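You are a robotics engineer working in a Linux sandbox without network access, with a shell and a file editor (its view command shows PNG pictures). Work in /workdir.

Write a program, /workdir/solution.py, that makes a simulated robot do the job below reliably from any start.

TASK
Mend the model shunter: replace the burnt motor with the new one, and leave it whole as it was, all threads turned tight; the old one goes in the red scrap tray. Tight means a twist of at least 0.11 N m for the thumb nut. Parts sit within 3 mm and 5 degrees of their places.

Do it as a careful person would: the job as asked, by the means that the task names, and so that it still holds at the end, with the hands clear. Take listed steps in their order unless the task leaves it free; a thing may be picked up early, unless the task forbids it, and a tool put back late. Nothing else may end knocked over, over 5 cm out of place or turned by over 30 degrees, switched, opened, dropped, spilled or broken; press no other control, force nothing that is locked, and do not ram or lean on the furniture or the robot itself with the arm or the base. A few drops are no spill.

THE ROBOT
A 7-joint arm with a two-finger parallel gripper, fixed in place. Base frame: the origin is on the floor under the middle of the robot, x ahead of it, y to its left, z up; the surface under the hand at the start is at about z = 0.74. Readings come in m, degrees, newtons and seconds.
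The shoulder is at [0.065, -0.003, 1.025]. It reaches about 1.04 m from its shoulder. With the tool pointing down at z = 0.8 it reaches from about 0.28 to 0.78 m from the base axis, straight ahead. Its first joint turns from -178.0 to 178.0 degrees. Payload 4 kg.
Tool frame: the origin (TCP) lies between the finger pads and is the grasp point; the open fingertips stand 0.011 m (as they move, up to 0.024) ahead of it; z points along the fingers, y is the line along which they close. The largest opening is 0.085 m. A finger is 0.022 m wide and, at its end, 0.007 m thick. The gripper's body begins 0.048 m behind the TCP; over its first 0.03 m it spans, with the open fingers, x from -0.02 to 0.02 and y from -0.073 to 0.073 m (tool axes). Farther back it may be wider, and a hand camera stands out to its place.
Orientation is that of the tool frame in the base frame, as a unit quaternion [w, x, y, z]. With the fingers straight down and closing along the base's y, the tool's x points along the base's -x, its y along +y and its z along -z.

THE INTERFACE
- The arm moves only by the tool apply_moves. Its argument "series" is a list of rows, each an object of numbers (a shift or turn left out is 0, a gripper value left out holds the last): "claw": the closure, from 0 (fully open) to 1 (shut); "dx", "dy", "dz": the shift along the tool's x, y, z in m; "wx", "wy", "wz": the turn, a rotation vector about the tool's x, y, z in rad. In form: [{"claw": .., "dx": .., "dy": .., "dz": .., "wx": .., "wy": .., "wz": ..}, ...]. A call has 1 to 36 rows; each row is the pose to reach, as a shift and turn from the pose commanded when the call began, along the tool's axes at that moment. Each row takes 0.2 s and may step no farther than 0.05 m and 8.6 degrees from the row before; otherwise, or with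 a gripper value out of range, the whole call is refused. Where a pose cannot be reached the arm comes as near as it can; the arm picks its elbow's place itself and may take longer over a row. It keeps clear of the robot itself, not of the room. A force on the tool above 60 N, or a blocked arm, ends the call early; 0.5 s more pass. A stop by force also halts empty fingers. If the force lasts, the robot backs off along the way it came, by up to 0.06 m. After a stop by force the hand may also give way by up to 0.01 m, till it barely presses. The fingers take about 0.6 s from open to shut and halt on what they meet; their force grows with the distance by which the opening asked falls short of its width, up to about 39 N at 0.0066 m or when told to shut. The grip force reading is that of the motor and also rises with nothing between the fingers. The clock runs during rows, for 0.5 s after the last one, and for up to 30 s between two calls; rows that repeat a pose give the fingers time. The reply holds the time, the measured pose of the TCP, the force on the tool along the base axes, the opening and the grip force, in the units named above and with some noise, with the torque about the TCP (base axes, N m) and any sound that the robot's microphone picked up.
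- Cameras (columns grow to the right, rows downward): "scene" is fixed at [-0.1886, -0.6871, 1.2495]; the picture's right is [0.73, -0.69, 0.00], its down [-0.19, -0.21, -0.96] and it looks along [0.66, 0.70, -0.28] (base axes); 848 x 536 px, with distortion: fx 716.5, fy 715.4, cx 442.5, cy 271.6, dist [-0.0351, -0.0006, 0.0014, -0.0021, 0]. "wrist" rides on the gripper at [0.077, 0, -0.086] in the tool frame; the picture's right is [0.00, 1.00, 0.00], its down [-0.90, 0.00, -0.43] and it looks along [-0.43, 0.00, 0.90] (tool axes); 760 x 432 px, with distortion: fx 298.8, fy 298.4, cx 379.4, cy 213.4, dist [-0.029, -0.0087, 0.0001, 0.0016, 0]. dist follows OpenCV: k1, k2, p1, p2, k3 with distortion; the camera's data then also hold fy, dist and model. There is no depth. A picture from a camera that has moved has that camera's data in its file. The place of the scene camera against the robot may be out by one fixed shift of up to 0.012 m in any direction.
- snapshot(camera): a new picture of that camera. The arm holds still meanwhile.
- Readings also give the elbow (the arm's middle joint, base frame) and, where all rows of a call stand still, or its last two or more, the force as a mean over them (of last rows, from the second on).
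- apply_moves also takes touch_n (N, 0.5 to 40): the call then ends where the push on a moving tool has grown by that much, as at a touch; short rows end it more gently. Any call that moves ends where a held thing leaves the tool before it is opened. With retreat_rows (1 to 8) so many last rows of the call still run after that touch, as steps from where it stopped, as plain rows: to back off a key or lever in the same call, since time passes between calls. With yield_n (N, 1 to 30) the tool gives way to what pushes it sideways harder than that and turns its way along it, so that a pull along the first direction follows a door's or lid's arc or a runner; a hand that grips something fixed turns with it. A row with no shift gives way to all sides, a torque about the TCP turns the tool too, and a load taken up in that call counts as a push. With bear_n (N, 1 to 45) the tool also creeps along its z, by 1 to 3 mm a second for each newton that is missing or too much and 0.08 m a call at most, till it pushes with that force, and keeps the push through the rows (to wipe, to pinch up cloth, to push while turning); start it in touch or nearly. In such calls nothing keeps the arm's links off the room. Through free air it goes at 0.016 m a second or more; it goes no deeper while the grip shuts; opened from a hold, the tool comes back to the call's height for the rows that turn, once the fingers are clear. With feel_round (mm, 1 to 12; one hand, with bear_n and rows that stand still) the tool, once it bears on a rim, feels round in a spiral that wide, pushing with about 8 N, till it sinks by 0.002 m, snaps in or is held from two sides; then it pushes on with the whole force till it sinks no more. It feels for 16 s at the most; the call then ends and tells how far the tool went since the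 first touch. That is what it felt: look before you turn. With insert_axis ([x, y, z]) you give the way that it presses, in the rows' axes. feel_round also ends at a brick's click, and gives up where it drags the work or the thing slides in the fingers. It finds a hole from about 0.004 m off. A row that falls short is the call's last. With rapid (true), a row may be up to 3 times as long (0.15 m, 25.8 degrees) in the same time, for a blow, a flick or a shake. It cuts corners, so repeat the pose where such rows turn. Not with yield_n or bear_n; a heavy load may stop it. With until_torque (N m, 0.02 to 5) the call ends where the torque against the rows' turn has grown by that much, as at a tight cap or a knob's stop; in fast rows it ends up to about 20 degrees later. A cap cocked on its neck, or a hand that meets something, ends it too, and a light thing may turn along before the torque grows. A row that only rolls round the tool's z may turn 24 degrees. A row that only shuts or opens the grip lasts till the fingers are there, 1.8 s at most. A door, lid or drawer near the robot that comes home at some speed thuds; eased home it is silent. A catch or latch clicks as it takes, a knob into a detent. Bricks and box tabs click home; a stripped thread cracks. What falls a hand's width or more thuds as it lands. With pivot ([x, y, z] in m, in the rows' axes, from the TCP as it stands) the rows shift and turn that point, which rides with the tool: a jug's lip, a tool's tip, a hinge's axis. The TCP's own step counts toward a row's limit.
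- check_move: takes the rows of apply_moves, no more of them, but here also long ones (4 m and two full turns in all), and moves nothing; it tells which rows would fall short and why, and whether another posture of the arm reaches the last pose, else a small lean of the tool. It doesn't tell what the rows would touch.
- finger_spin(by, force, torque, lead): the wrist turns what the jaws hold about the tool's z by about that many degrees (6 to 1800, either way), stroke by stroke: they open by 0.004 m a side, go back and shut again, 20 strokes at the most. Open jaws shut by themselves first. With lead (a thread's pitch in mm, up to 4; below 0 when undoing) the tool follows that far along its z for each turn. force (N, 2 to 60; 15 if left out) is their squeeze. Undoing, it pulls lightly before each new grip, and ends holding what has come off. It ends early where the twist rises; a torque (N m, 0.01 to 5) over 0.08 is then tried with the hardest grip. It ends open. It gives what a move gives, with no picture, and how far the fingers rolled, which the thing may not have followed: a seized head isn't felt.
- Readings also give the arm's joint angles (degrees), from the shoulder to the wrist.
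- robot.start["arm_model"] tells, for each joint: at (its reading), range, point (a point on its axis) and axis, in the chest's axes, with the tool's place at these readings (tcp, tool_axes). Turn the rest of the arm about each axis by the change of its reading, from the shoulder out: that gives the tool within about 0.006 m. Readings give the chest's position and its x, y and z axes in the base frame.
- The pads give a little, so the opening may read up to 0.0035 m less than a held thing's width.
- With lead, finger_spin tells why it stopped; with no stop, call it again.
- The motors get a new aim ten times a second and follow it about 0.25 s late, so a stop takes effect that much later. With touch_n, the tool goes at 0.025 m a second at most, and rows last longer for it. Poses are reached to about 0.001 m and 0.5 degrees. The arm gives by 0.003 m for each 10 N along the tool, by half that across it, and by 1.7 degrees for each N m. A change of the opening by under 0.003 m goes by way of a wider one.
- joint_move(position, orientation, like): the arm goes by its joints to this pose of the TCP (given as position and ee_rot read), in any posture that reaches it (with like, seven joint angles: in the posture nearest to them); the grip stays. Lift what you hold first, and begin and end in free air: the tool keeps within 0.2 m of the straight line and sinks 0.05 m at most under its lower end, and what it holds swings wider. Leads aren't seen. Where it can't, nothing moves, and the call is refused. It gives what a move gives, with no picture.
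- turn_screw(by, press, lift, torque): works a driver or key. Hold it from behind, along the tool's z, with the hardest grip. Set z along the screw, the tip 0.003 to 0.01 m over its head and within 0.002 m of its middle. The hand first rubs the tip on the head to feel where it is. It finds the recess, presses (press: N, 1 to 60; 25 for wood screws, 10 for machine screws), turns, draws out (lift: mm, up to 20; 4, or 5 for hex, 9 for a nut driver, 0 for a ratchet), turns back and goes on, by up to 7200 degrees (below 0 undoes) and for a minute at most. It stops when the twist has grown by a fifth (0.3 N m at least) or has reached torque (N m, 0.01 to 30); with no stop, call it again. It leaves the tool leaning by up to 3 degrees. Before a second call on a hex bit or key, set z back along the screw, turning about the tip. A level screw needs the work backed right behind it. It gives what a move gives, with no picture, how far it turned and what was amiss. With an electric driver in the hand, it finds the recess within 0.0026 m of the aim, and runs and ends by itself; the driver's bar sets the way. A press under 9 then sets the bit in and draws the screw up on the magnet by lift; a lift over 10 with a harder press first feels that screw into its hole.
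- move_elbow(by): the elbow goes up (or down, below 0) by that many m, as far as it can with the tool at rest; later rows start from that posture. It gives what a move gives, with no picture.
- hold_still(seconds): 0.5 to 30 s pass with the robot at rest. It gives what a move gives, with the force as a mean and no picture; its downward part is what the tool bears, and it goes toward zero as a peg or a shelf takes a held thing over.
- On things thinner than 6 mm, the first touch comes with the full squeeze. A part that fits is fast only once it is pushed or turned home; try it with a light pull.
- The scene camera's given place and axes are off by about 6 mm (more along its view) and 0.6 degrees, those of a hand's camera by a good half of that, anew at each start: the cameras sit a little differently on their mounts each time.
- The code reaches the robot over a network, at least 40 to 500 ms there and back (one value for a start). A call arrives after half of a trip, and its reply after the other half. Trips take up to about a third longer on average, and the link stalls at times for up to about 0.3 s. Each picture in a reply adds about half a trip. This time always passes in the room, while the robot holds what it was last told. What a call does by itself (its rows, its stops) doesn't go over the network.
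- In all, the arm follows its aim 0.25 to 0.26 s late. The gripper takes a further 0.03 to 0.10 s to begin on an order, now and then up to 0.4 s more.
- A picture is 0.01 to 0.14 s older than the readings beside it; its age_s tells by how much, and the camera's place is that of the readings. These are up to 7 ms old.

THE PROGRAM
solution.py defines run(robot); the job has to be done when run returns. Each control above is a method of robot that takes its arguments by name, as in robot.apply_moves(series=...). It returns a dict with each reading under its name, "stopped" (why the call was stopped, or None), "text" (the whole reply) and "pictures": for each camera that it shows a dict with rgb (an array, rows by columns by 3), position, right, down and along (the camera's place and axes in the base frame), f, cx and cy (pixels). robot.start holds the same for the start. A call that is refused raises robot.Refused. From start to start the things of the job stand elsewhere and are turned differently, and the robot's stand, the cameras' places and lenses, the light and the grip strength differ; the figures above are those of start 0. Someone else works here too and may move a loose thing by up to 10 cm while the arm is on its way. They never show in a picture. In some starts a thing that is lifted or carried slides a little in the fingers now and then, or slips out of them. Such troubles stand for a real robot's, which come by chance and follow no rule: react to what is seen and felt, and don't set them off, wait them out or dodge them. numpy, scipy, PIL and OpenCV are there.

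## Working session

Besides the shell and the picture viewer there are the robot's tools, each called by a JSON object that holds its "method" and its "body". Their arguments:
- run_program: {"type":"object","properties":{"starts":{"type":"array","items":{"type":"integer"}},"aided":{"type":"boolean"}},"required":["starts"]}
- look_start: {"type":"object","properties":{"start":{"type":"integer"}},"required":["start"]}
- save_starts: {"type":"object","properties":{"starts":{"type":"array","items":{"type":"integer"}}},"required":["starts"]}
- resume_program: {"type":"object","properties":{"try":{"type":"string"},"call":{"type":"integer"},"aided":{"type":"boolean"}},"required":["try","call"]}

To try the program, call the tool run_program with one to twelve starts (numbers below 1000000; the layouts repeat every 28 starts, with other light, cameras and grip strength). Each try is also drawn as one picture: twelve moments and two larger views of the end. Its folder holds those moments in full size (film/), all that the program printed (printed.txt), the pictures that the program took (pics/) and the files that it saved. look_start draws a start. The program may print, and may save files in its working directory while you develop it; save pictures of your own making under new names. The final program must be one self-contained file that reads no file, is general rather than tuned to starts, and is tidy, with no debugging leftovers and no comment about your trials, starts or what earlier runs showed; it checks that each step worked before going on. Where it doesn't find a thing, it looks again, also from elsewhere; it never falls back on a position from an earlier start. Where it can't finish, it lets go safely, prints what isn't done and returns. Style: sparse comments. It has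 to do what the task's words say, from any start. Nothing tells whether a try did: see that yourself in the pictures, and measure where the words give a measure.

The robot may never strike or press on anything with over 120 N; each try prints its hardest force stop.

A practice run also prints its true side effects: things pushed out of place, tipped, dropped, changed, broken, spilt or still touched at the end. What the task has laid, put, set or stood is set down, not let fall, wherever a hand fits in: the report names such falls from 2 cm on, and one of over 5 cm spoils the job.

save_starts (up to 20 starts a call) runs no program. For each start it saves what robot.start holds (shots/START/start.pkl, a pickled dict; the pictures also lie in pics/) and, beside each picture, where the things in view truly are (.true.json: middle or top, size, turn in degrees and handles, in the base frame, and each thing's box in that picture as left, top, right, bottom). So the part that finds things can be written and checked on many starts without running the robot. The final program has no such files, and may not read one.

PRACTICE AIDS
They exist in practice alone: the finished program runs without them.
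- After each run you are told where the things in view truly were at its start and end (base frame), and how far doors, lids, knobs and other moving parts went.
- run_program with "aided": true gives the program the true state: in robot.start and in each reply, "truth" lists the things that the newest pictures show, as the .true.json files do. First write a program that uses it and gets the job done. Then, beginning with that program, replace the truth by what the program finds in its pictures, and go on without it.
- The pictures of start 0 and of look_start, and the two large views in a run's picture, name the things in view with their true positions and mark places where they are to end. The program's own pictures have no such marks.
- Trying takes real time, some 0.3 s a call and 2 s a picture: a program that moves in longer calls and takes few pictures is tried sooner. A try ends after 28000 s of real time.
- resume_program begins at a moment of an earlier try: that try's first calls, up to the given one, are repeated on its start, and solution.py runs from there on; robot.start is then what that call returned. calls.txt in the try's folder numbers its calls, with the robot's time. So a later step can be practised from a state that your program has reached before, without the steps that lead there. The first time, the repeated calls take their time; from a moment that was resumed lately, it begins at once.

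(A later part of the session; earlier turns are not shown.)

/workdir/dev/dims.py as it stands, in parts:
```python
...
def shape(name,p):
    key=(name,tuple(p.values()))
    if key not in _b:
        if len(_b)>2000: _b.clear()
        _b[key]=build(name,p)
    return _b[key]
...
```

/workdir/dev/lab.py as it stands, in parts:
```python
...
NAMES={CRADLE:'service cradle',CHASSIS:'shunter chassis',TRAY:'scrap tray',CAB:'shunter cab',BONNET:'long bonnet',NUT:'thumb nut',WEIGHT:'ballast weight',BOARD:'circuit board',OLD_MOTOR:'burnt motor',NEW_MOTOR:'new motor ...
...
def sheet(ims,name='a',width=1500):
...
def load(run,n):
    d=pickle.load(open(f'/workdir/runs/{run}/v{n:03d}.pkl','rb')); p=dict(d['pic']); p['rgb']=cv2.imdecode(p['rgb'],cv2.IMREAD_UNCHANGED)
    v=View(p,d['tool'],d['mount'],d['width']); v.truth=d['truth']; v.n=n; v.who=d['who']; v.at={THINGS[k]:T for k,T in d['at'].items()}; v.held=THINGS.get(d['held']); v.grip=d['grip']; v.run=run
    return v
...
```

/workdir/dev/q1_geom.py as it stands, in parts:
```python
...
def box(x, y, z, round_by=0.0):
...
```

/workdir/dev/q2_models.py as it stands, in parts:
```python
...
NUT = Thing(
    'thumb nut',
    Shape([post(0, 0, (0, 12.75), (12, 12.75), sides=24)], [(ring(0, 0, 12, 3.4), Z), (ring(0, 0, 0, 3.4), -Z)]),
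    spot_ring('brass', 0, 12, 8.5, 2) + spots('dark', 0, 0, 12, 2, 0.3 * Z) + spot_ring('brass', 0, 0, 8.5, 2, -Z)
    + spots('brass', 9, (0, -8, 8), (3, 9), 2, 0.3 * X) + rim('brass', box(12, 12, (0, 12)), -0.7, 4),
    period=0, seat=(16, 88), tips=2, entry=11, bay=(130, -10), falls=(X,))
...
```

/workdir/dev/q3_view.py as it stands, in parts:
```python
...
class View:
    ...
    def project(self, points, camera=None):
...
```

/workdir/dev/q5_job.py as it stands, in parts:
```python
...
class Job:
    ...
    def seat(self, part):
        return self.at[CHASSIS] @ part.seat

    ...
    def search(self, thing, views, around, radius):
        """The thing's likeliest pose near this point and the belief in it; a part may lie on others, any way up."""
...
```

{"method": "run_program", "body": {"starts": [27,30,31,32,33,34,36,37,38,39,40,42], "aided": true}}

```text
start 27: the program ran to its end; ended at 1644 s after 960 calls; force stops 0; side effects: none; picture: runs/023_start27/film.png
truly, at the start (base frame, m): new motor middle [0.665, -0.233, 0.75], turned -36.0 degrees; long bonnet middle [0.705, -0.049, 0.824], turned -90.0 degrees; shunter cab middle [0.705, 0.041, 0.829], turned -90.0 degrees; red scrap tray top [0.791, 0.298, 0.744], turned -82.0 degrees; scrap tray middle [0.791, 0.298, 0.752], turned -82.0 degrees
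truly, at the end (base frame, m): new motor middle [0.705, -0.047, 0.802], turned -90.0 degrees; circuit board middle [0.845, -0.008, 0.757], turned -95.0 degrees; ballast weight middle [0.847, -0.008, 0.745], turned -96.0 degrees; long bonnet middle [0.51, 0.081, 0.772], turned -90.0 degrees; thumb nut middle [0.57, -0.05, 0.746], turned -87.0 degrees; shunter cab middle [0.562, 0.244, 0.777], turned 115.0 degrees; burnt motor middle [0.783, 0.297, 0.754], turned -159.0 degrees; red scrap tray top [0.791, 0.298, 0.744], turned -82.0 degrees; shunter leaflet middle [0.967, -0.022, 0.873], turned -92.0 degrees; shunter chassis middle [0.705, -0.02, 0.798], turned -90.0 degrees; service cradle middle [0.705, -0.02, 0.762], turned -90.0 degrees; scrap tray middle [0.791, 0.298, 0.752], turned -82.0 degrees; spares board middle [0.786, -0.325, 0.743], turned -107.0 degrees
Stopped: the circuit board did not get to the seat (it does not stay there). Not done: circuit board to the seat, ballast weight to the seat, thumb nut to the seat, bonnet to the seat, cab to the seat
115 INJECT cab glide<travel<park [0.65 0.11 0.92]
120 TROUBLE in park the arm was stopped: the held thing left the tool
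207 HUNTED cab [421.8, 270.1, 768.2] h147.9 t90.0 ERR [32.9, 18.2, 29.2] 118.9 truetilt 89
265 TROUBLE in take the fingers do not hold the part
309 TROUBLE in take the fingers do not hold the part
714 INJECT ballast weight glide<travel<park [ 0.71 -0.02  0.88]
718 TROUBLE in park the arm was stopped: the held thing left the tool
822 INJECT circuit board glide<travel<park [ 0.71 -0.04  0.88]
825 TROUBLE in park the arm was stopped: the held thing left the tool
1640 TROUBLE in bring the circuit board did not get to the seat (it does not stay there)
time 1643.6 real 1992 looks 159

start 30: the program ran to its end; ended at 1567 s after 799 calls; force stops 0; side effects: none; picture: runs/023_start30/film.png
truly, at the start (base frame, m): new motor middle [0.752, -0.065, 0.75], turned -80.0 degrees; long bonnet middle [0.655, 0.001, 0.824], turned -90.0 degrees; shunter cab middle [0.655, 0.091, 0.829], turned -90.0 degrees; red scrap tray top [0.673, 0.318, 0.744], turned -54.0 degrees; scrap tray middle [0.673, 0.318, 0.752], turned -54.0 degrees; shunter chassis middle [0.655, 0.03, 0.798], turned -90.0 degrees; service cradle middle [0.655, 0.03, 0.762], turned -90.0 degrees
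truly, at the end (base frame, m): long bonnet middle [0.656, 0.001, 0.824], turned -90.0 degrees; shunter cab middle [0.656, 0.091, 0.829], turned -89.0 degrees; burnt motor middle [0.667, 0.315, 0.754], turned -152.0 degrees; red scrap tray top [0.673, 0.318, 0.744], turned -54.0 degrees; shunter chassis middle [0.656, 0.03, 0.798], turned -90.0 degrees; service cradle middle [0.655, 0.03, 0.762], turned -90.0 degrees; spares board middle [0.685, -0.268, 0.743], turned -107.0 degrees; shunter leaflet middle [0.897, 0.051, 0.873], turned -89.0 degrees
The shunter is mended.
181 INJECT cab glide<travel<park [0.53 0.23 0.86]
188 TROUBLE in park the arm was stopped: the held thing left the tool
258 TROUBLE in take the fingers do not hold the part
306 TROUBLE in take the fingers do not hold the part
518 INJECT bonnet glide<travel<park [0.5  0.09 0.83]
525 TROUBLE in park the arm was stopped: the held thing left the tool
1033 INJECT circuit board glide<travel<install [ 0.51 -0.15  0.81]
1038 TROUBLE in install the arm was stopped: the held thing left the tool
1392 TIGHTEN True -0.06 [0.02, 0.0, -0.12]
time 1567.3 real 1551 looks 136

start 31: the program ran to its end; ended at 1149 s after 663 calls; force stops 0; side effects: none; picture: runs/023_start31/film.png
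truly, at the start (base frame, m): new motor middle [0.68, -0.102, 0.75], turned -10.0 degrees; long bonnet middle [0.705, 0.051, 0.824], turned -90.0 degrees; shunter cab middle [0.705, 0.141, 0.829], turned -90.0 degrees; red scrap tray top [0.79, 0.397, 0.744], turned -110.0 degrees; shunter chassis middle [0.705, 0.08, 0.798], turned -90.0 degrees; service cradle middle [0.705, 0.08, 0.762], turned -90.0 degrees; spares board middle [0.737, -0.205, 0.743], turned -72.0 degrees
truly, at the end (base frame, m): long bonnet middle [0.705, 0.051, 0.824], turned -90.0 degrees; shunter cab middle [0.705, 0.141, 0.829], turned -90.0 degrees; burnt motor middle [0.782, 0.391, 0.754], turned -151.0 degrees; red scrap tray top [0.79, 0.397, 0.744], turned -110.0 degrees; shunter chassis middle [0.705, 0.08, 0.798], turned -90.0 degrees; service cradle middle [0.705, 0.08, 0.762], turned -90.0 degrees; spares board middle [0.737, -0.205, 0.743], turned -72.0 degrees
The shunter is mended.
386 INJECT thumb nut glide<travel<park [0.57 0.01 0.79]
392 TROUBLE in park the arm was stopped: the held thing left the tool
1006 TIGHTEN True -0.03 [0.05, 0.01, -0.11]
time 1149.4 real 1196 looks 106

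start 32: the program ran to its end; ended at 1801 s after 831 calls; force stops 0; side effects: none; picture: runs/023_start32/film.png
truly, at the start (base frame, m): new motor middle [0.593, -0.218, 0.75], turned -49.0 degrees; long bonnet middle [0.655, 0.101, 0.824], turned -90.0 degrees; shunter cab middle [0.655, 0.191, 0.829], turned -90.0 degrees; red scrap tray top [0.675, 0.384, 0.744], turned -78.0 degrees; shunter chassis middle [0.655, 0.13, 0.798], turned -90.0 degrees; scrap tray middle [0.675, 0.384, 0.752], turned -78.0 degrees
truly, at the end (base frame, m): long bonnet middle [0.656, 0.1, 0.824], turned -90.0 degrees; shunter cab middle [0.656, 0.19, 0.829], turned -90.0 degrees; burnt motor middle [0.669, 0.379, 0.754], turned -148.0 degrees; red scrap tray top [0.673, 0.384, 0.744], turned -78.0 degrees; shunter chassis middle [0.655, 0.13, 0.798], turned -90.0 degrees; service cradle middle [0.655, 0.13, 0.762], turned -90.0 degrees; spares board middle [0.755, -0.131, 0.743], turned -107.0 degrees
The shunter is mended.
174 INJECT cab glide<go<take [0.66 0.2  0.93]
177 TROUBLE in take the arm was stopped: the held thing left the tool
1551 TIGHTEN True -0.06 [0.08, -0.03, -0.12]
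time 1800.6 real 1823 looks 131

start 33: the program ran to its end; ended at 1982 s after 1072 calls; force stops 0; side effects: none; picture: runs/023_start33/film.png
truly, at the start (base frame, m): new motor middle [0.601, -0.151, 0.75], turned -14.0 degrees; long bonnet middle [0.655, 0.151, 0.824], turned -90.0 degrees; shunter cab middle [0.655, 0.241, 0.829], turned -90.0 degrees; red scrap tray top [0.698, 0.416, 0.744], turned -90.0 degrees; shunter chassis middle [0.655, 0.18, 0.798], turned -90.0 degrees; service cradle middle [0.655, 0.18, 0.762], turned -90.0 degrees
truly, at the end (base frame, m): long bonnet middle [0.656, 0.151, 0.824], turned -90.0 degrees; shunter cab middle [0.655, 0.241, 0.829], turned -90.0 degrees; burnt motor middle [0.693, 0.412, 0.754], turned -147.0 degrees; shunter chassis middle [0.655, 0.18, 0.798], turned -90.0 degrees; service cradle middle [0.655, 0.18, 0.762], turned -90.0 degrees; spares board middle [0.721, -0.123, 0.743], turned -68.0 degrees
The shunter is mended.
653 TROUBLE in reach_for the new motor has moved
694 TROUBLE in reach_for the new motor has moved
995 INJECT thumb nut glide<travel<install [0.6  0.15 0.88]
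1000 TROUBLE in install the arm was stopped: the held thing left the tool
1048 TROUBLE in reach_for the thumb nut has moved
1107 INJECT thumb nut glide<travel<park [0.55 0.14 0.8 ]
1113 TROUBLE in park the arm was stopped: the held thing left the tool
1424 TROUBLE in reach_for the thumb nut has moved
1756 TIGHTEN True -0.05 [-0.01, -0.06, 0.02]
1860 TROUBLE in reach_for the cab has moved
time 1982.1 real 1781 looks 175

start 34: the program ran to its end; ended at 1082 s after 642 calls; force stops 0; side effects: none; picture: runs/023_start34/film.png
truly, at the start (base frame, m): new motor middle [0.734, -0.25, 0.753], turned 87.0 degrees; long bonnet middle [0.705, 0.051, 0.824], turned -90.0 degrees; shunter cab middle [0.705, 0.141, 0.829], turned -90.0 degrees; red scrap tray top [0.707, 0.321, 0.744], turned -100.0 degrees; shunter chassis middle [0.705, 0.08, 0.798], turned -90.0 degrees
truly, at the end (base frame, m): long bonnet middle [0.705, 0.051, 0.824], turned -90.0 degrees; shunter cab middle [0.705, 0.141, 0.829], turned -90.0 degrees; burnt motor middle [0.698, 0.32, 0.754], turned -153.0 degrees; red scrap tray top [0.707, 0.321, 0.744], turned -100.0 degrees; shunter chassis middle [0.705, 0.08, 0.798], turned -90.0 degrees; service cradle middle [0.705, 0.08, 0.762], turned -90.0 degrees; spares board middle [0.744, -0.18, 0.743], turned -99.0 degrees
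The shunter is mended.
153 TROUBLE in set_down the arm fell short
940 TIGHTEN True -0.5 [0.03, -0.01, -0.12]
time 1081.8 real 1192 looks 104

start 36: the program ran to its end; ended at 1197 s after 626 calls; force stops 0; side effects: none; picture: runs/023_start36/film.png
truly, at the start (base frame, m): new motor middle [0.65, -0.371, 0.75], turned -46.0 degrees; long bonnet middle [0.705, -0.149, 0.824], turned -90.0 degrees; shunter cab middle [0.705, -0.059, 0.829], turned -90.0 degrees; shunter chassis middle [0.705, -0.12, 0.798], turned -90.0 degrees; service cradle middle [0.705, -0.12, 0.762], turned -90.0 degrees
truly, at the end (base frame, m): long bonnet middle [0.705, -0.15, 0.824], turned -90.0 degrees; shunter cab middle [0.705, -0.06, 0.829], turned -90.0 degrees; burnt motor middle [0.776, 0.185, 0.754], turned -166.0 degrees; red scrap tray top [0.785, 0.185, 0.744], turned -69.0 degrees; shunter chassis middle [0.705, -0.12, 0.798], turned -90.0 degrees; service cradle middle [0.705, -0.12, 0.762], turned -90.0 degrees; scrap tray middle [0.785, 0.185, 0.752], turned -69.0 degrees
The shunter is mended.
1042 TIGHTEN True -0.13 [-0.02, 0.02, -0.02]
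time 1197.0 real 1183 looks 98

start 37: the program ran to its end; ended at 1226 s after 689 calls; force stops 0; side effects: none; picture: runs/023_start37/film.png
truly, at the start (base frame, m): new motor middle [0.648, -0.144, 0.756], turned 41.0 degrees; long bonnet middle [0.655, 0.051, 0.824], turned -90.0 degrees; shunter cab middle [0.655, 0.141, 0.829], turned -90.0 degrees; red scrap tray top [0.687, 0.376, 0.744], turned -85.0 degrees
truly, at the end (base frame, m): long bonnet middle [0.656, 0.051, 0.824], turned -90.0 degrees; shunter cab middle [0.656, 0.141, 0.829], turned -90.0 degrees; burnt motor middle [0.681, 0.372, 0.754], turned -149.0 degrees; red scrap tray top [0.687, 0.376, 0.744], turned -85.0 degrees; shunter chassis middle [0.656, 0.08, 0.798], turned -90.0 degrees; service cradle middle [0.655, 0.08, 0.762], turned -90.0 degrees; spares board middle [0.688, -0.191, 0.743], turned -90.0 degrees; shunter leaflet middle [0.889, 0.081, 0.873], turned -85.0 degrees
The shunter is mended.
378 INJECT thumb nut glide<travel<park [0.52 0.01 0.79]
383 TROUBLE in park the arm was stopped: the held thing left the tool
682 INJECT circuit board glide<travel<install [0.65 0.05 0.88]
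689 TROUBLE in install the arm was stopped: the held thing left the tool
1004 TIGHTEN True -0.03 [0.0, 0.01, -0.15]
1051 INJECT bonnet glide<travel<install [0.55 0.1  0.83]
1057 TROUBLE in install the arm was stopped: the held thing left the tool
time 1225.5 real 1305 looks 118

start 38: the program ran to its end; ended at 1589 s after 763 calls; force stops 0; side effects: none; picture: runs/023_start38/film.png
truly, at the start (base frame, m): new motor middle [0.601, -0.292, 0.75], turned -42.0 degrees; long bonnet middle [0.655, 0.001, 0.824], turned -90.0 degrees; shunter cab middle [0.655, 0.091, 0.829], turned -90.0 degrees; red scrap tray top [0.688, 0.282, 0.744], turned -58.0 degrees; shunter chassis middle [0.655, 0.03, 0.798], turned -90.0 degrees; service cradle middle [0.655, 0.03, 0.762], turned -90.0 degrees
truly, at the end (base frame, m): long bonnet middle [0.656, 0.001, 0.824], turned -90.0 degrees; shunter cab middle [0.656, 0.091, 0.829], turned -90.0 degrees; burnt motor middle [0.682, 0.279, 0.754], turned -156.0 degrees; red scrap tray top [0.688, 0.282, 0.744], turned -58.0 degrees; shunter chassis middle [0.656, 0.03, 0.798], turned -90.0 degrees; service cradle middle [0.655, 0.03, 0.762], turned -90.0 degrees; scrap tray middle [0.688, 0.282, 0.752], turned -58.0 degrees; spares board middle [0.72, -0.276, 0.743], turned -83.0 degrees
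The shunter is mended.
149 INJECT cab glide<travel<park [0.59 0.16 0.92]
156 TROUBLE in park the arm was stopped: the held thing left the tool
211 HUNTED cab [445.4, 351.4, 768.2] h84.5 t90.0 ERR [-5.9, 36.7, 29.2] 164.5 truetilt 89
294 INJECT cab glide<travel<park [0.46 0.16 0.86]
303 TROUBLE in park the arm was stopped: the held thing left the tool
703 INJECT thumb nut glide<travel<park [ 0.52 -0.01  0.79]
709 TROUBLE in park the arm was stopped: the held thing left the tool
1407 TIGHTEN True -0.06 [-0.01, -0.01, -0.06]
time 1588.8 real 1587 looks 118

start 39: the program ran to its end; ended at 1314 s after 797 calls; force stops 0; side effects: none; picture: runs/023_start39/film.png
truly, at the start (base frame, m): new motor middle [0.729, -0.137, 0.756], turned 91.0 degrees; long bonnet middle [0.655, 0.101, 0.824], turned -90.0 degrees; shunter cab middle [0.655, 0.191, 0.829], turned -90.0 degrees; red scrap tray top [0.701, 0.39, 0.744], turned -77.0 degrees
truly, at the end (base frame, m): long bonnet middle [0.656, 0.102, 0.824], turned -90.0 degrees; shunter cab middle [0.656, 0.191, 0.829], turned -89.0 degrees; burnt motor middle [0.697, 0.388, 0.754], turned -149.0 degrees; red scrap tray top [0.701, 0.39, 0.744], turned -77.0 degrees; shunter chassis middle [0.656, 0.131, 0.798], turned -90.0 degrees; service cradle middle [0.655, 0.13, 0.762], turned -90.0 degrees; spares board middle [0.715, -0.172, 0.743], turned -64.0 degrees
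The shunter is mended.
363 INJECT thumb nut glide<travel<park [0.57 0.08 0.85]
368 TROUBLE in park the arm was stopped: the held thing left the tool
764 INJECT ballast weight glide<travel<install [ 0.51 -0.04  0.8 ]
767 TROUBLE in install the arm was stopped: the held thing left the tool
1100 TIGHTEN True -0.24 [-0.03, 0.0, -0.05]
1145 INJECT bonnet glide<travel<install [0.51 0.16 0.83]
1150 TROUBLE in install the arm was stopped: the held thing left the tool
time 1313.9 real 1360 looks 126

start 40: the program ran to its end; ended at 3074 s after 1671 calls; force stops 0; side effects: none; picture: runs/023_start40/film.png
truly, at the start (base frame, m): new motor middle [0.561, -0.023, 0.75], turned -62.0 degrees; long bonnet middle [0.655, 0.001, 0.824], turned -90.0 degrees; shunter cab middle [0.655, 0.091, 0.829], turned -90.0 degrees; red scrap tray top [0.646, 0.324, 0.744], turned -55.0 degrees; shunter chassis middle [0.655, 0.03, 0.798], turned -90.0 degrees; scrap tray middle [0.646, 0.324, 0.752], turned -55.0 degrees; service cradle middle [0.655, 0.03, 0.762], turned -90.0 degrees
truly, at the end (base frame, m): new motor middle [0.663, 0.003, 0.802], turned -90.0 degrees; circuit board middle [0.671, 0.006, 0.817], turned -90.0 degrees; ballast weight middle [0.673, 0.031, 0.821], turned -89.0 degrees; long bonnet middle [0.45, 0.101, 0.772], turned -90.0 degrees; thumb nut middle [0.678, 0.046, 0.831], turned 149.0 degrees; shunter cab middle [0.49, 0.266, 0.777], turned -90.0 degrees; burnt motor middle [0.64, 0.322, 0.754], turned -151.0 degrees; red scrap tray top [0.646, 0.324, 0.744], turned -55.0 degrees; shunter chassis middle [0.661, 0.031, 0.799], turned -90.0 degrees; service cradle middle [0.655, 0.03, 0.762], turned -90.0 degrees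; shunter leaflet middle [0.898, 0.013, 0.873], turned -84.0 degrees; scrap tray middle [0.646, 0.324, 0.752], turned -55.0 degrees; spares board middle [0.683, -0.29, 0.743], turned -86.0 degrees
Stopped: the thumb nut did not get to the seat (the fingers met something at the thumb nut). Not done: thumb nut to the seat, bonnet to the seat, cab to the seat
546 HUNTED scrap tray [646.7, 324.6, 740.0] h-143.8 t0.0 ERR [0.7, 0.6, 0.0] 1.2 truetilt 0
710 INJECT circuit board glide<travel<install [ 0.61 -0.04  0.88]
716 TROUBLE in install the arm was stopped: the held thing left the tool
797 TROUBLE in reach_for the fingers met something at the circuit board
847 TROUBLE in reach_for the fingers met something at the circuit board
898 TROUBLE in take the fingers do not hold the part
935 TROUBLE in reach_for the fingers met something at the circuit board
1096 INJECT thumb nut glide<travel<install [0.65 0.05 0.88]
1103 TROUBLE in install the arm was stopped: the held thing left the tool
1153 INJECT thumb nut glide<travel<park [0.64 0.08 0.88]
1156 TROUBLE in park the arm was stopped: the held thing left the tool
1445 TIGHTEN False -0.5 [0.0, 0.0, 0.0]
1468 TIGHTEN False -1.01 [-0.02, 0.0, 0.02]
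1490 TIGHTEN False -1.51 [0.0, -0.04, -0.03]
1513 TIGHTEN False -2.01 [-0.02, 0.02, -0.01]
1538 TIGHTEN False -2.51 [0.0, 0.01, 0.0]
time 3074.2 real 2808 looks 182

start 42: the program ran to its end; ended at 1031 s after 586 calls; force stops 0; side effects: none; picture: runs/023_start42/film.png
truly, at the start (base frame, m): new motor middle [0.707, -0.188, 0.756], turned -128.0 degrees; long bonnet middle [0.705, 0.001, 0.824], turned -90.0 degrees; shunter cab middle [0.705, 0.091, 0.829], turned -90.0 degrees; red scrap tray top [0.706, 0.334, 0.744], turned -102.0 degrees; shunter chassis middle [0.705, 0.03, 0.798], turned -90.0 degrees; service cradle middle [0.705, 0.03, 0.762], turned -90.0 degrees; spares board middle [0.705, -0.241, 0.743], turned -93.0 degrees
truly, at the end (base frame, m): long bonnet middle [0.706, 0.001, 0.824], turned -90.0 degrees; shunter cab middle [0.705, 0.091, 0.829], turned -89.0 degrees; burnt motor middle [0.701, 0.331, 0.754], turned -153.0 degrees; red scrap tray top [0.706, 0.334, 0.744], turned -102.0 degrees; shunter chassis middle [0.705, 0.03, 0.798], turned -90.0 degrees; service cradle middle [0.705, 0.03, 0.762], turned -90.0 degrees; spares board middle [0.705, -0.241, 0.743], turned -93.0 degrees
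The shunter is mended.
887 TIGHTEN True -0.07 [0.0, -0.04, -0.12]
time 1030.5 real 1030 looks 98
```

```bash
cd /workdir/dev; cat > g.sh <<'E'
#!/bin/sh
# run from to pattern
awk -v a=$2 -v b=$3 '$1>=a && $1<=b' /workdir/runs/$1/log.txt | grep -E "${4:-LOOK|SEEN|HUNTED|TROUBLE|GRASP|INJECT|HOLD}" | sed -e 's/ truetilt / tt/g' -e 's/| off seat.*//' -e 's/look_twice<//' -e 's/stopped in row/STOP/' | cut -c1-${5:-170}
E
chmod +x g.sh; ./g.sh 023_start40 716 1100 "SEEN|TROUBLE|GRASP|HOLD|LOOK.*reach" 200 | uniq -f2
```

```text
 716.3 #437 ** TROUBLE in install the arm was stopped: the held thing left the tool
 726.7 #447 GRASP circuit board up [0. 0. 1.] cost 0.0 w 30.2 [ 0.    0.   15.69]
 778.7 #467 SEEN table circuit board [568.9, -38.8, 740.0] h1.2 t0.0 ERR [-0.1, 0.0, 0.0] 0.2 tt0 | chassis [655.2, 29.6, 740.0] h0.2 t0.0 ERR [0.2, -0.4, -0.0] 0.2 tt0 
 778.7 #467 GRASP circuit board up [0. 0. 1.] cost 0.0 w 30.2 [ 0.    0.   15.69]
 796.7 #474 LOOK 77 reach_for<take<bring
 796.7 #474 ** TROUBLE in reach_for the fingers met something at the circuit board
 808.7 #484 GRASP circuit board up [0. 0. 1.] cost 0.1 w 30.2 [ 0.    0.   15.69]
 828.9 #494 SEEN table circuit board [568.7, -39.0, 740.0] h1.1 t0.0 ERR [-0.3, -0.2, 0.0] 0.1 tt0 | chassis [655.3, 29.5, 740.0] h0.1 t0.0 ERR [0.3, -0.5, -0.0] 0.1 tt0 
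 828.9 #494 GRASP circuit board up [0. 0. 1.] cost 0.1 w 30.2 [ 0.    0.   15.69]
 846.6 #501 LOOK 82 reach_for<take<bring
 846.6 #501 ** TROUBLE in reach_for the fingers met something at the circuit board
 871.1 #515 GRASP circuit board up [0. 0. 1.] cost 0.4 w 30.2 [ 0.   30.07 15.69]
 878.8 #521 SEEN table circuit board [569.1, -39.0, 740.0] h1.2 t0.0 ERR [0.1, -0.2, 0.0] 0.2 tt0 | chassis [655.1, 29.9, 740.0] h0.1 t0.0 ERR [0.1, -0.1, -0.0] 0.1 tt0 
 878.8 #521 GRASP circuit board up [0. 0. 1.] cost 0.4 w 30.2 [ 0.   30.07 15.69]
 896.5 #528 LOOK 87 reach_for<take<bring
 898.3 #529 ** TROUBLE in take the fingers do not hold the part
 909.7 #539 GRASP circuit board up [0. 0. 1.] cost 0.4 w 30.2 [  0.   -30.07  15.69]
 917.6 #545 SEEN table circuit board [568.8, -39.0, 740.0] h1.1 t0.0 ERR [-0.2, -0.2, 0.0] 0.1 tt0 | chassis [655.0, 29.5, 740.0] h0.2 t0.0 ERR [-0.0, -0.5, -0.0] 0.2 tt0 
 917.6 #545 GRASP circuit board up [0. 0. 1.] cost 0.4 w 30.2 [  0.   -30.07  15.69]
 934.9 #552 LOOK 92 reach_for<take<bring
 934.9 #552 ** TROUBLE in reach_for the fingers met something at the circuit board
 947.0 #562 GRASP circuit board up [0. 0. 1.] cost 0.0 w 30.2 [ 0.    0.   15.69]
 954.7 #568 SEEN table circuit board [569.0, -39.2, 740.0] h1.0 t0.0 ERR [-0.0, -0.4, 0.0] 0.0 tt0 | chassis [654.9, 29.6, 740.0] h0.2 t0.0 ERR [-0.1, -0.4, -0.0] 0.2 tt0 
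 954.7 #568 GRASP circuit board up [0. 0. 1.] cost 0.0 w 30.2 [ 0.    0.   15.69]
 972.7 #575 LOOK 97 reach_for<take<bring
 983.2 #582 HOLD True [ 0.95  0.02 32.45] [-0.    0.08  0.  ] circuit board [566.8, -40.6, 803.8] h1.3 t0.1 ERR [-0.2, 0.2, -0.2] 0.3 tt1
 988.5 #585 HOLD True [ 1.19 -0.09 32.24] [-0.    0.08  0.  ] circuit board [656.0, 4.9, 850.4] h0.3 t0.2 ERR [-0.0, -0.3, -0.6] 0.3 tt1
1000.4 #590 GRASP circuit board up [0. 0. 1.] cost 0.0 w 30.2 [ 0.    0.   15.69]
1007.1 #597 SEEN seat circuit board [654.4, 4.9, 812.0] h0.2 t0.0 ERR [-0.6, -0.3, -0.0] 0.2 tt0 | chassis [655.1, 29.8, 740.0] h0.1 t0.0 ERR [0.1, -0.2, -0.0] 0.1 tt0 
1007.1 #597 GRASP ballast weight up [0. 0. 1.] cost 0.0 w 28.0 [ 0.    0.   25.87]
1016.9 #603 SEEN table ballast weight [509.3, -131.0, 740.0] h0.6 t0.0 ERR [-0.7, -0.0, 0.0] 0.6 tt0 | chassis [655.1, 29.8, 740.0] h0.1 t0.0 ERR [0.1, -0.2, -0.0] 0.1 tt0 
1016.9 #603 GRASP ballast weight up [0. 0. 1.] cost 0.0 w 28.0 [ 0.    0.   25.87]
1028.4 #609 LOOK 104 reach_for<take<bring
1040.1 #617 HOLD True [-0.66 -0.01 27.6 ] [ 0. -0.  0.] ballast weight [509.0, -130.2, 779.8] h1.1 t0.2 ERR [0.0, -0.2, -0.2] 0.1 tt0
1046.8 #620 HOLD True [-1.19 -0.31 28.94] [ 0. -0.  0.] ballast weight [656.0, 28.8, 850.3] h-0.0 t0.4 ERR [0.0, -0.2, -1.7] -0.0 tt0
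1057.5 #625 GRASP ballast weight up [0. 0. 1.] cost 0.0 w 28.0 [ 0.    0.   25.87]
1064.3 #632 SEEN seat ballast weight [654.9, 30.3, 817.0] h-0.1 t0.0 ERR [-0.1, 0.3, -0.0] -0.1 tt0 | chassis [654.9, 29.8, 740.0] h0.1 t0.0 ERR [-0.1, -0.2, -0.0] 0.1 tt0 
1064.3 #632 GRASP thumb nut up [0. 0. 1.] cost 0.0 w 25.5 [ 0.    0.   26.04]
1073.5 #638 SEEN table thumb nut [489.8, -42.0, 740.0] h0.4 t0.0 ERR [-0.2, -0.0, 0.0] -0.0 tt0 | chassis [654.9, 29.8, 740.0] h0.1 t0.0 ERR [-0.1, -0.2, -0.0] 0.1 tt0 
1073.5 #638 GRASP thumb nut up [0. 0. 1.] cost 0.0 w 25.5 [ 0.    0.   26.04]
1085.3 #644 LOOK 111 reach_for<take<bring
1096.5 #652 HOLD True [-0.6  -0.2  27.83] [ 0. -0.  0.] thumb nut [490.0, -41.5, 778.2] h0.4 t0.0 ERR [0.0, -0.5, -1.8] 0.0 tt0
```

```bash
cd /workdir/dev; ./g.sh 023_start40 1096 1330 "SEEN|TROUBLE|INJ|HOLD|feel<|press<|roll<" 185 | head -60
```

```text
1096.5 #652 HOLD True [-0.6  -0.2  27.83] [ 0. -0.  0.] thumb nut [490.0, -41.5, 778.2] h0.4 t0.0 ERR [0.0, -0.5, -1.8] 0.0 tt0
1096.5 #653 ** INJECT thumb nut glide<travel<install [0.65 0.05 0.88]
1103.1 #654 ** TROUBLE in install the arm was stopped: the held thing left the tool
1105.9 #656 feel<back_off<recover [654.5, 46.2, 907.8] h90.4 t0.0 F [0.2, 0.3, 0.0] T [-0.02, 0.0, 0.0] w0.0 g16.9 j3=3 j7=88 
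1131.4 #676 SEEN astray thumb nut [640.1, 79.7, 797.3] h0.3 t0.0 ERR [0.1, -0.3, -0.7] 0.0 tt180 | chassis [655.3, 29.9, 740.0] h0.1 t0.0 ERR [0.3, -0.1, -0.0] 0.1 tt0 
1140.7 #679 feel<reach_for<take [639.5, 79.4, 872.7] h90.4 t0.1 F [0.2, 0.1, 0.7] T [0.02, -0.01, 0.02] w43.5 g0.0 j3=2 j7=84 
1144.0 #680 feel<reach_for<take [639.2, 79.5, 823.0] h90.4 t0.1 F [0.4, 0.3, 0.5] T [0.02, -0.02, 0.01] w43.5 g0.1 j3=3 j7=85 
1149.2 #684 feel<draw_out<take [640.3, 78.4, 840.5] h90.4 t0.2 F [0.0, 0.1, -0.5] T [-0.01, 0.01, 0.0] w25.3 g20.4 j3=3 j7=85 
1152.6 #688 HOLD True [-0.02 -0.12 25.89] [-0.   -0.08  0.  ] thumb nut [639.4, 77.1, 849.8] h0.4 t0.1 ERR [-0.6, 0.1, -0.2] 0.0 tt180
1152.6 #689 ** INJECT thumb nut glide<travel<park [0.64 0.08 0.88]
1156.3 #690 ** TROUBLE in park the arm was stopped: the held thing left the tool
1159.1 #692 feel<back_off<recover [641.0, 77.6, 908.9] h90.4 t0.2 F [-0.1, -0.7, 0.1] T [-0.01, -0.01, -0.03] w0.2 g14.0 j3=3 j7=84 
1201.4 #716 SEEN astray thumb nut [638.9, 77.3, 798.3] h0.4 t0.0 ERR [-0.1, -0.7, 0.3] -0.0 tt180 | chassis [655.1, 29.8, 740.0] h0.1 t0.0 ERR [0.1, -0.2, -0.0] 0.1 tt0 
1220.7 #720 feel<reach_for<take [639.4, 77.6, 873.6] h90.2 t0.2 F [-0.1, -0.2, -0.4] T [0.01, -0.03, 0.0] w43.4 g0.1 j3=-50 j7=57 
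1224.0 #721 feel<reach_for<take [639.5, 77.6, 824.1] h90.2 t0.1 F [-0.2, 0.2, 0.0] T [0.0, 0.02, 0.01] w43.4 g0.2 j3=-47 j7=55 
1230.2 #726 feel<draw_out<take [637.6, 77.5, 842.5] h90.6 t0.1 F [1.0, -1.0, -0.4] T [0.01, 0.01, -0.01] w25.0 g20.9 j3=-48 j7=56 
1233.6 #730 HOLD True [-0.21 -0.12 25.94] [-0.   -0.08  0.  ] thumb nut [637.5, 77.5, 851.0] h0.6 t0.1 ERR [-0.5, 0.5, -0.0] 0.0 tt180
1240.9 #733 feel<set_down<park [499.0, -29.5, 772.2] h89.8 t0.5 F [-0.1, -0.2, 0.2] T [0.05, -0.02, -0.02] w25.0 g20.8 j3=-45 j7=50 
1242.8 #734 feel<set_down<park [499.9, -28.9, 766.3] h89.8 t0.5 F [-0.5, -0.8, 0.3] T [-0.01, 0.0, 0.03] w25.0 g20.7 j3=-44 j7=49 STOP 6: the force on the tool changed by as much as was
1245.7 #736 feel<back_off<set_down [501.1, -31.3, 797.9] h89.8 t0.5 F [-0.1, -0.3, 0.1] T [-0.05, 0.04, 0.0] w43.4 g0.1 j3=-48 j7=53 
1259.1 #746 SEEN table thumb nut [499.4, -29.6, 740.0] h-0.2 t0.0 | chassis [655.1, 29.8, 740.0] h0.1 t0.0 
1268.3 #749 feel<reach_for<take [501.3, -28.1, 781.1] h89.9 t0.2 F [-0.6, -0.2, 0.3] T [0.01, -0.05, -0.02] w44.3 g0.1 j3=-11 j7=82 
1269.8 #750 feel<reach_for<take [500.7, -31.8, 765.2] h89.9 t0.1 F [-0.4, 0.5, -0.6] T [0.02, 0.03, 0.01] w44.3 g0.1 j3=-11 j7=82 
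1280.1 #757 feel<draw_out<take [501.1, -28.3, 805.1] h89.9 t0.4 F [-0.1, 0.1, -1.1] T [0.04, -0.01, -0.01] w25.2 g20.7 j3=-12 j7=82 
1283.4 #761 HOLD True [-0.18 -0.08 26.02] [0.   0.41 0.  ] thumb nut [501.0, -28.7, 778.8] h-0.1 t0.1 ERR [-0.0, 0.3, -0.2] -0.0 tt180
1289.4 #764 HOLD True [-0.11 -0.32 25.24] [0.   0.41 0.  ] thumb nut [655.6, 45.5, 850.9] h-0.1 t0.3 ERR [-0.4, -0.5, -0.1] 0.0 tt179
1291.2 #765 feel<insert<install [657.0, 45.8, 868.4] h89.8 t0.5 F [-0.9, 0.7, -0.1] T [0.01, 0.0, 0.0] w25.2 g20.7 j3=-11 j7=80 
1293.7 #766 feel<insert<install [654.6, 45.7, 855.4] h89.8 t0.4 F [1.4, -0.1, -2.0] T [0.02, 0.01, 0.01] w25.2 g21.1 j3=-11 j7=80 
1298.7 #768 roll<screw_down<install [654.3, 45.8, 853.9] h-90.0 t0.4 F [2.9, -0.6, 0.0] T [-0.02, -0.07, -0.03] w25.2 g5.0 j3=33 j7=-77 
1302.9 #770 roll<regrip_nut<screw_down [654.0, 47.0, 854.0] h90.3 t0.2 F [0.6, 0.1, -0.3] T [0.04, -0.03, 0.0] w38.2 g0.0 j3=-58 j7=56 
1308.6 #773 roll<screw_down<install [654.2, 45.9, 858.4] h-90.2 t0.3 F [3.3, -0.5, 0.6] T [0.01, -0.07, 0.01] w25.0 g5.6 j3=-20 j7=-105 
1313.2 #775 roll<regrip_nut<screw_down [655.7, 46.1, 858.4] h90.3 t0.2 F [1.2, 0.6, 0.4] T [-0.02, 0.01, -0.01] w37.9 g0.2 j3=-68 j7=53 
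1318.9 #778 roll<screw_down<install [655.4, 46.4, 858.8] h-90.0 t0.2 F [-0.4, -2.6, 0.1] T [-0.04, 0.01, -0.04] w25.0 g4.3 j3=-34 j7=-112 
1323.8 #780 roll<regrip_nut<screw_down [654.6, 45.5, 857.6] h90.4 t0.2 F [-0.8, -0.4, -0.3] T [-0.05, -0.03, 0.0] w38.1 g0.0 j3=-73 j7=51 
```

```bash
cd /workdir/runs; for r in 019* 020* 021* 022* 023*; do grep -h "SEEN" $r/log.txt | sed -e 's/| chassis.*//' | grep -v "truetilt [012] " | grep truetilt | awk -v r=$r '{print r,$4,$5,$6,$NF}' | sed -e 's/\[[0-9.]*,//' | uniq -c; done | cut -c1-80; cd ../dev; ./g.sh 023_start40 1330 3100 "SEEN|TROUBLE" 175 | uniq -f2 | head -12
```

```text
      1 019_start21 astray new motor 15
      1 019_start6 astray new motor 13
      2 020_start15 astray thumb nut 90
      2 020_start15 astray bonnet  90
      1 020_start19 astray new motor 15
      1 020_start6 astray new motor 13
      1 021_start6 astray new motor 13
      1 022_start16 astray thumb nut 39
      1 022_start27 table burnt motor 180
      1 022_start27 astray burnt motor 90
      4 023_start27 astray cab  89
      4 023_start30 astray cab  89
      2 023_start32 astray cab  177
      1 023_start32 astray cab  80
      1 023_start33 table thumb nut 180
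      1 023_start33 astray thumb nut 180
      3 023_start33 astray thumb nut 90
      1 023_start34 astray new motor 13
      1 023_start38 astray cab  89
      1 023_start38 astray cab  88
      2 023_start40 astray thumb nut 180
      1 023_start40 seat thumb nut 180
      1 023_start40 table thumb nut 180
      1 023_start40 seat thumb nut 180
      1 023_start40 table thumb nut 180
      1 023_start40 seat thumb nut 180
      4 023_start40 astray thumb nut 154
1582.5 #905 SEEN seat thumb nut [655.3, 46.2, 828.0] h0.1 t0.0 ERR [0.3, 0.2, -0.0] 0.0 tt180 | chassis [655.1, 30.2, 740.0] h0.1 t0.0 ERR [0.1, 0.2, -0.0] 0.1 tt0 
1758.3 #1002 SEEN table thumb nut [498.9, -29.1, 740.0] h0.4 t0.0 ERR [-0.1, -0.1, 0.0] -0.0 tt180 | chassis [655.1, 30.2, 740.0] h0.1 t0.0 ERR [0.1, 0.2, -0.0] 0.1 tt0 
2071.3 #1150 SEEN seat thumb nut [654.8, 45.9, 828.0] h0.4 t0.0 ERR [-0.2, -0.1, -0.0] -0.0 tt180 | chassis [654.8, 30.3, 740.0] h0.4 t0.0 ERR [-0.2, 0.3, -0.0] 0.4 tt0 
2239.3 #1237 SEEN table thumb nut [499.5, -28.3, 740.0] h0.6 t0.0 ERR [-0.5, -0.3, 0.0] 0.0 tt180 | chassis [654.8, 30.3, 740.0] h0.4 t0.0 ERR [-0.2, 0.3, -0.0] 0.4 tt0 
2550.2 #1384 SEEN seat thumb nut [654.6, 45.7, 828.0] h0.4 t0.0 ERR [-0.4, -0.3, -0.0] -0.0 tt180 | chassis [654.7, 30.5, 740.0] h0.4 t0.0 ERR [-0.3, 0.5, -0.0] 0.4 tt0 
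2722.8 #1479 SEEN table thumb nut [499.5, -31.1, 740.0] h0.3 t0.0 | chassis [654.7, 30.5, 740.0] h0.4 t0.0 
2855.5 #1550 ** TROUBLE in tighten the fingers do not hold the part
2902.1 #1577 SEEN astray thumb nut [679.5, 48.3, 831.0] h81.6 t90.0 ERR [1.5, 1.3, 13.0] 0.0 tt154 | chassis [657.2, 30.1, 740.0] h1.1 t0.0 ERR [-3.8, -0.9, -0.0] 1.1 tt26 
2918.1 #1583 ** TROUBLE in reach_for the thumb nut has moved
2961.8 #1608 SEEN astray thumb nut [679.8, 48.8, 831.1] h164.0 t90.0 ERR [1.8, 1.8, 13.1] 0.0 tt154 | chassis [657.8, 30.9, 740.0] h0.3 t0.0 ERR [-3.2, -0.1, -0.0] 0.3 tt26 
2985.3 #1619 ** TROUBLE in reach_for the thumb nut has moved
3007.9 #1635 SEEN astray thumb nut [680.2, 48.6, 829.4] h-108.8 t90.0 ERR [2.2, 2.6, 11.4] 0.0 tt154 | chassis [656.9, 30.7, 740.0] h-0.0 t0.0 ERR [-4.1, -0.3, -0.0] -0.0 tt26
```

```bash
cd /workdir/dev; cat > t19.py <<'E'
exec(open('lab.py').read())
def crops(r,th,lo,hi,step=1):
    ims=[]
    for n in range(lo,hi,step):
        d=pickle.load(open(f'/workdir/runs/{r}/v{n:03d}.pkl','rb'))
        t=d['truth'].get(NAMES[th])
        if not t or np.linalg.norm(t['centre']-d['tool'][:3,3])>0.14: continue
        v=load(r,n); p=v.project(np.array(t['centre'])+box(.016,.016,.008)); a=np.maximum(p.min(0)-3,0).astype(int); b=(p.max(0)+3).astype(int)
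        im=v.rgb[a[1]:b[1],a[0]:b[0],::-1].clip(0,255).astype(np.uint8)[::-1,::-1]
        if not im.size: continue
        s=190/im.shape[0]; im=cv2.resize(im,None,fx=s,fy=s,interpolation=cv2.INTER_CUBIC); cv2.putText(im,f"{n} t{t['tilt']}",(3,14),0,0.5,(0,255,0)); ims.append(im)
    return ims
if __name__=='__main__': sheet(crops('023_start40',NUT,109,113)+crops('023_start40',NUT,128,136),width=1300)
E
python3 t19.py
```

```text
(no output)
```

View /workdir/v/a.png

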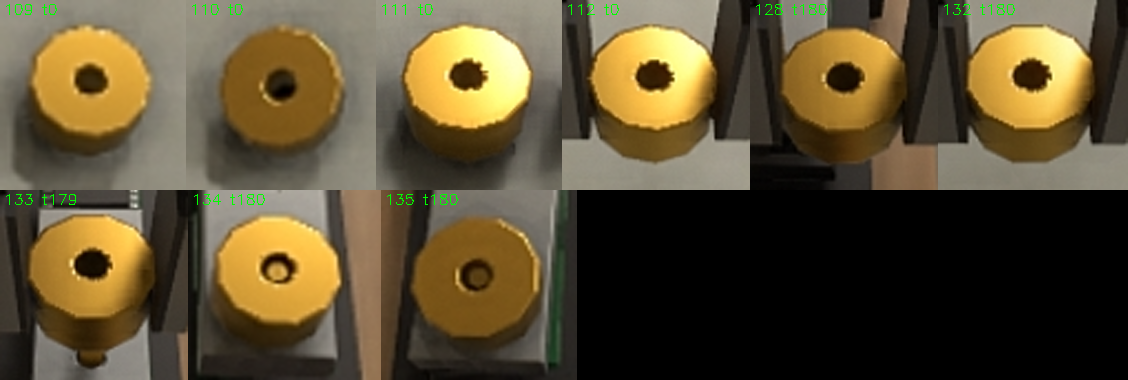

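```bash
cd /workdir/dev; python3 - <<'E'
import glob,re
for r in sorted(glob.glob('/workdir/runs/02[0123]*')):
    L=open(r+'/log.txt').read().split('\n'); o=[]
    for i,l in enumerate(L):
        if l.endswith('>> screw_down'):
            k=i
            while 'HOLD' not in L[k]: k-=1
            g=float(re.search(r'HOLD \w+ \[(.*?)\]',L[k]).group(1).split()[2]); z=float(re.search(r'\[.*?, .*?, (.*?)\]',L[i-1]).group(1))
            F=re.search(r'F \[.*?, .*?, (.*?)\]',L[i-1]).group(1)
            o.append(f"{z-g-834:.1f}{'s' if 'stopped' in L[i-1] else ''}{'p' if 'press' in L[i-1] else ''}({F})")
    print(*o,end=' | ')
E
echo; ./g.sh 023_start40 2825 2860 "." 165 | tail -14
```

```text
2849.6 #1544 roll<screw_down<install [654.9, 50.8, 858.4] h77.1 t0.5 F [0.0, 0.5, 0.8] T [0.05, 0.04, 0.03] w23.3 g0.0 j3=-68 j7=39 STOP 3: the torque grew by the am
2849.6 #1544 >> tighten
2850.6 #1545 grip<regrip_nut<tighten [654.7, 50.6, 858.2] h77.1 t0.4 F [-0.75, -0.09, 0.42] T [0.0, 0.03, -0.01] w37.2 g0.1 j3=-67 j7=39 
2851.8 #1546 roll<regrip_nut<tighten [655.7, 50.5, 859.8] h107.1 t0.7 F [-1.4, 0.7, 1.9] T [0.01, -0.06, 0.0] w37.2 g0.1 j3=-73 j7=68 
2852.7 #1547 glide<go<settle [654.5, 46.3, 857.2] h107.0 t0.2 F [-0.9, -0.4, 3.0] T [-0.03, 0.0, -0.01] w37.5 g0.0 j3=-73 j7=68 
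2853.6 #1548 glide<go<settle [654.5, 45.9, 857.1] h106.8 t0.2 F [-1.6, 0.7, 3.2] T [0.01, -0.06, 0.01] w37.2 g0.0 j3=-73 j7=68 
2854.4 #1549 glide<go<settle [654.5, 45.9, 857.1] h106.8 t0.2 F [-0.5, -0.5, 2.3] T [-0.02, -0.02, -0.02] w37.2 g0.1 j3=-73 j7=68 
2855.5 #1550 grip<close_on<regrip_nut [654.4, 45.7, 855.9] h107.0 t0.2 F [0.24, 0.36, 1.79] T [0.01, 0.03, -0.04] w0.0 g14.9 j3=-73 j7=67 
2855.5 #1550 ** TROUBLE in tighten the fingers do not hold the part
2855.5 #1550 >> recover
2856.4 #1551 grip<recover<bring [654.5, 45.7, 856.2] h106.8 t0.3 F [0.04, 0.07, -0.09] T [-0.02, 0.03, -0.02] w0.0 g15.7 j3=-73 j7=67 
2858.3 #1552 feel<back_off<recover [655.0, 46.6, 884.5] h107.0 t0.2 F [0.1, -0.5, -0.8] T [0.03, -0.02, 0.03] w0.0 g14.9 j3=-73 j7=69 
2859.2 #1553 glide<go<back_off [655.7, 47.6, 883.2] h107.0 t0.3 F [0.6, -0.3, 0.3] T [-0.01, 0.01, 0.03] w0.0 g14.6 j3=-73 j7=69 
2859.2 #1553 >> inspect_shunterTraceback (most recent call last):
  File "<stdin>", line 8, in <module>
AttributeError: 'NoneType' object has no attribute 'group'
```

```bash
cd /workdir/dev; python3 - <<'E'
import glob,re
for r in sorted(glob.glob('/workdir/runs/02[0123]*')):
    L=open(r+'/log.txt').read().split('\n'); o=[]
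    for i,l in enumerate(L):
        if l.endswith('>> screw_down'):
            k=i
            while 'HOLD' not in L[k]: k-=1
            m=re.search(r'HOLD \w* ?\[(.*?)\]',L[k])
            g=float(m.group(1).split()[2]); z=float(re.search(r'\[.*?, .*?, (.*?)\]',L[i-1]).group(1))
            F=re.search(r'F \[.*?, .*?, (.*?)\]',L[i-1]).group(1)
            o.append(f"{z-g-834:.1f}{'s' if 'stopped' in L[i-1] else ''}{'p' if 'press' in L[i-1] else ''}({F})")
    print(*o,end=' | ')
E
echo; ./g.sh 023_start40 2745 2850 "roll<|grip<close" 150 | sed -e 's/<screw_down//' -e 's/ T \[.*\] w/ w/' | tail -22
```

```text
-0.5p(3.72) | -0.5s(0.0) | -0.4p(3.15) |  | -1.1s(0.3) | -0.8s(0.3) | -0.2s(-0.8) | 0.3s(0.1) | -0.1s(-0.2) | -0.5s(1.3) | 0.5p(3.59) | -0.8s(0.2) | 0.7s(1.3) | -1.1s(0.1) | -0.3s(0.3) | -0.6s(-0.5) | -0.7(3.0) | -0.5s(-0.3) | -0.6s(-0.1) |  | -0.6s(0.1) | -0.4s(0.1) | -0.8s(-0.2) | -0.3s(0.7) |  | 0.2s(0.5) | 0.3s(1.1) | 0.1s(0.9) | 0.4s(0.2) | -1.2s(0.2) | 0.7s(0.1) | -1.3s(1.7) | -0.8p(3.21) | -0.7s(0.2) | -3.8(-2.0) -4.1(0.0) -3.3(0.2) -6.2p(2.49) | -0.3s(0.5) | 
2777.9 #1509 roll<install [655.6, 45.8, 855.7] h-89.7 t0.1 F [-0.3, -0.4, 0.3] w22.8 g0.1 j3=-25 j7=-108 
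2782.6 #1511 roll<regrip_nut [654.3, 46.1, 857.5] h90.6 t0.2 F [-1.6, -1.2, 1.8] w37.5 g0.0 j3=-71 j7=52 
2785.5 #1514 grip<close_on<regrip_nut [654.1, 46.3, 858.6] h90.3 t0.2 F [-0.13, 0.08, -0.49] w22.8 g0.2 j3=-71 j7=52 
2789.1 #1515 roll<install [655.0, 45.9, 857.9] h-89.7 t0.0 F [0.5, -0.2, -0.6] w22.8 g0.0 j3=-38 j7=-114 
2793.9 #1517 roll<regrip_nut [654.8, 46.3, 857.9] h90.8 t0.2 F [-1.4, -1.1, 2.3] w37.9 g0.1 j3=-72 j7=52 
2795.0 #1518 grip<close_on<regrip_nut [654.7, 47.2, 857.3] h90.6 t0.2 F [-0.31, -0.36, 0.75] w22.7 g0.1 j3=-72 j7=52 
2798.8 #1519 roll<install [655.7, 46.4, 857.4] h-89.4 t0.2 F [0.1, -0.1, 0.2] w22.7 g0.0 j3=-41 j7=-115 
2803.5 #1521 roll<regrip_nut [654.9, 46.4, 858.3] h90.5 t0.1 F [-1.4, -0.7, 2.5] w37.6 g0.1 j3=-74 j7=51 
2804.6 #1522 grip<close_on<regrip_nut [655.1, 46.6, 857.1] h90.3 t0.2 F [-0.01, -0.12, 0.52] w22.4 g0.1 j3=-73 j7=51 
2808.4 #1523 roll<install [655.1, 46.6, 857.0] h-89.4 t0.1 F [1.0, 0.4, 0.4] w22.4 g0.1 j3=-38 j7=-114 
2813.2 #1525 roll<regrip_nut [654.0, 45.8, 857.1] h90.6 t0.3 F [-2.5, -0.9, 2.1] w37.6 g0.1 j3=-72 j7=52 
2815.2 #1527 grip<close_on<regrip_nut [654.9, 46.4, 859.0] h90.6 t0.2 F [0.32, 0.63, 3.65] w23.7 g0.7 j3=-72 j7=52 
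2819.3 #1528 roll<install [654.7, 48.3, 857.2] h-89.5 t0.2 F [0.2, -0.5, -0.8] w23.7 g0.0 j3=-34 j7=-112 
2824.1 #1530 roll<regrip_nut [654.6, 46.6, 857.3] h90.6 t0.0 F [-0.8, -0.4, 2.0] w37.1 g0.0 j3=-73 j7=51 
2825.2 #1531 grip<close_on<regrip_nut [654.8, 46.7, 856.1] h90.6 t0.2 F [0.02, 0.06, 0.39] w23.2 g0.0 j3=-73 j7=51 
2828.9 #1532 roll<install [655.2, 47.4, 856.2] h-89.6 t0.2 F [0.1, -0.4, -0.3] w23.2 g0.1 j3=-37 j7=-114 
2833.7 #1534 roll<regrip_nut [654.7, 45.7, 857.1] h90.6 t0.2 F [-0.7, -1.6, 2.7] w37.5 g0.0 j3=-71 j7=52 
2835.7 #1536 grip<close_on<regrip_nut [655.5, 46.1, 858.9] h90.4 t0.2 F [-0.07, -0.25, 2.81] w23.7 g0.5 j3=-71 j7=52 
2839.9 #1537 roll<install [655.0, 45.2, 854.7] h-89.5 t0.1 F [-0.3, 0.0, -0.4] w23.3 g0.1 j3=-33 j7=-111 
2844.6 #1539 roll<regrip_nut [654.5, 46.8, 857.0] h90.8 t0.1 F [-2.2, 0.2, 1.8] w37.2 g0.2 j3=-73 j7=51 
2848.4 #1543 grip<close_on<regrip_nut [655.8, 47.1, 858.8] h90.4 t0.4 F [0.89, -0.34, 5.48] w23.4 g1.0 j3=-73 j7=51 
2849.6 #1544 roll<install [654.9, 50.8, 858.4] h77.1 t0.5 F [0.0, 0.5, 0.8] w23.3 g0.0 j3=-68 j7=39 STOP 3: the torque
```

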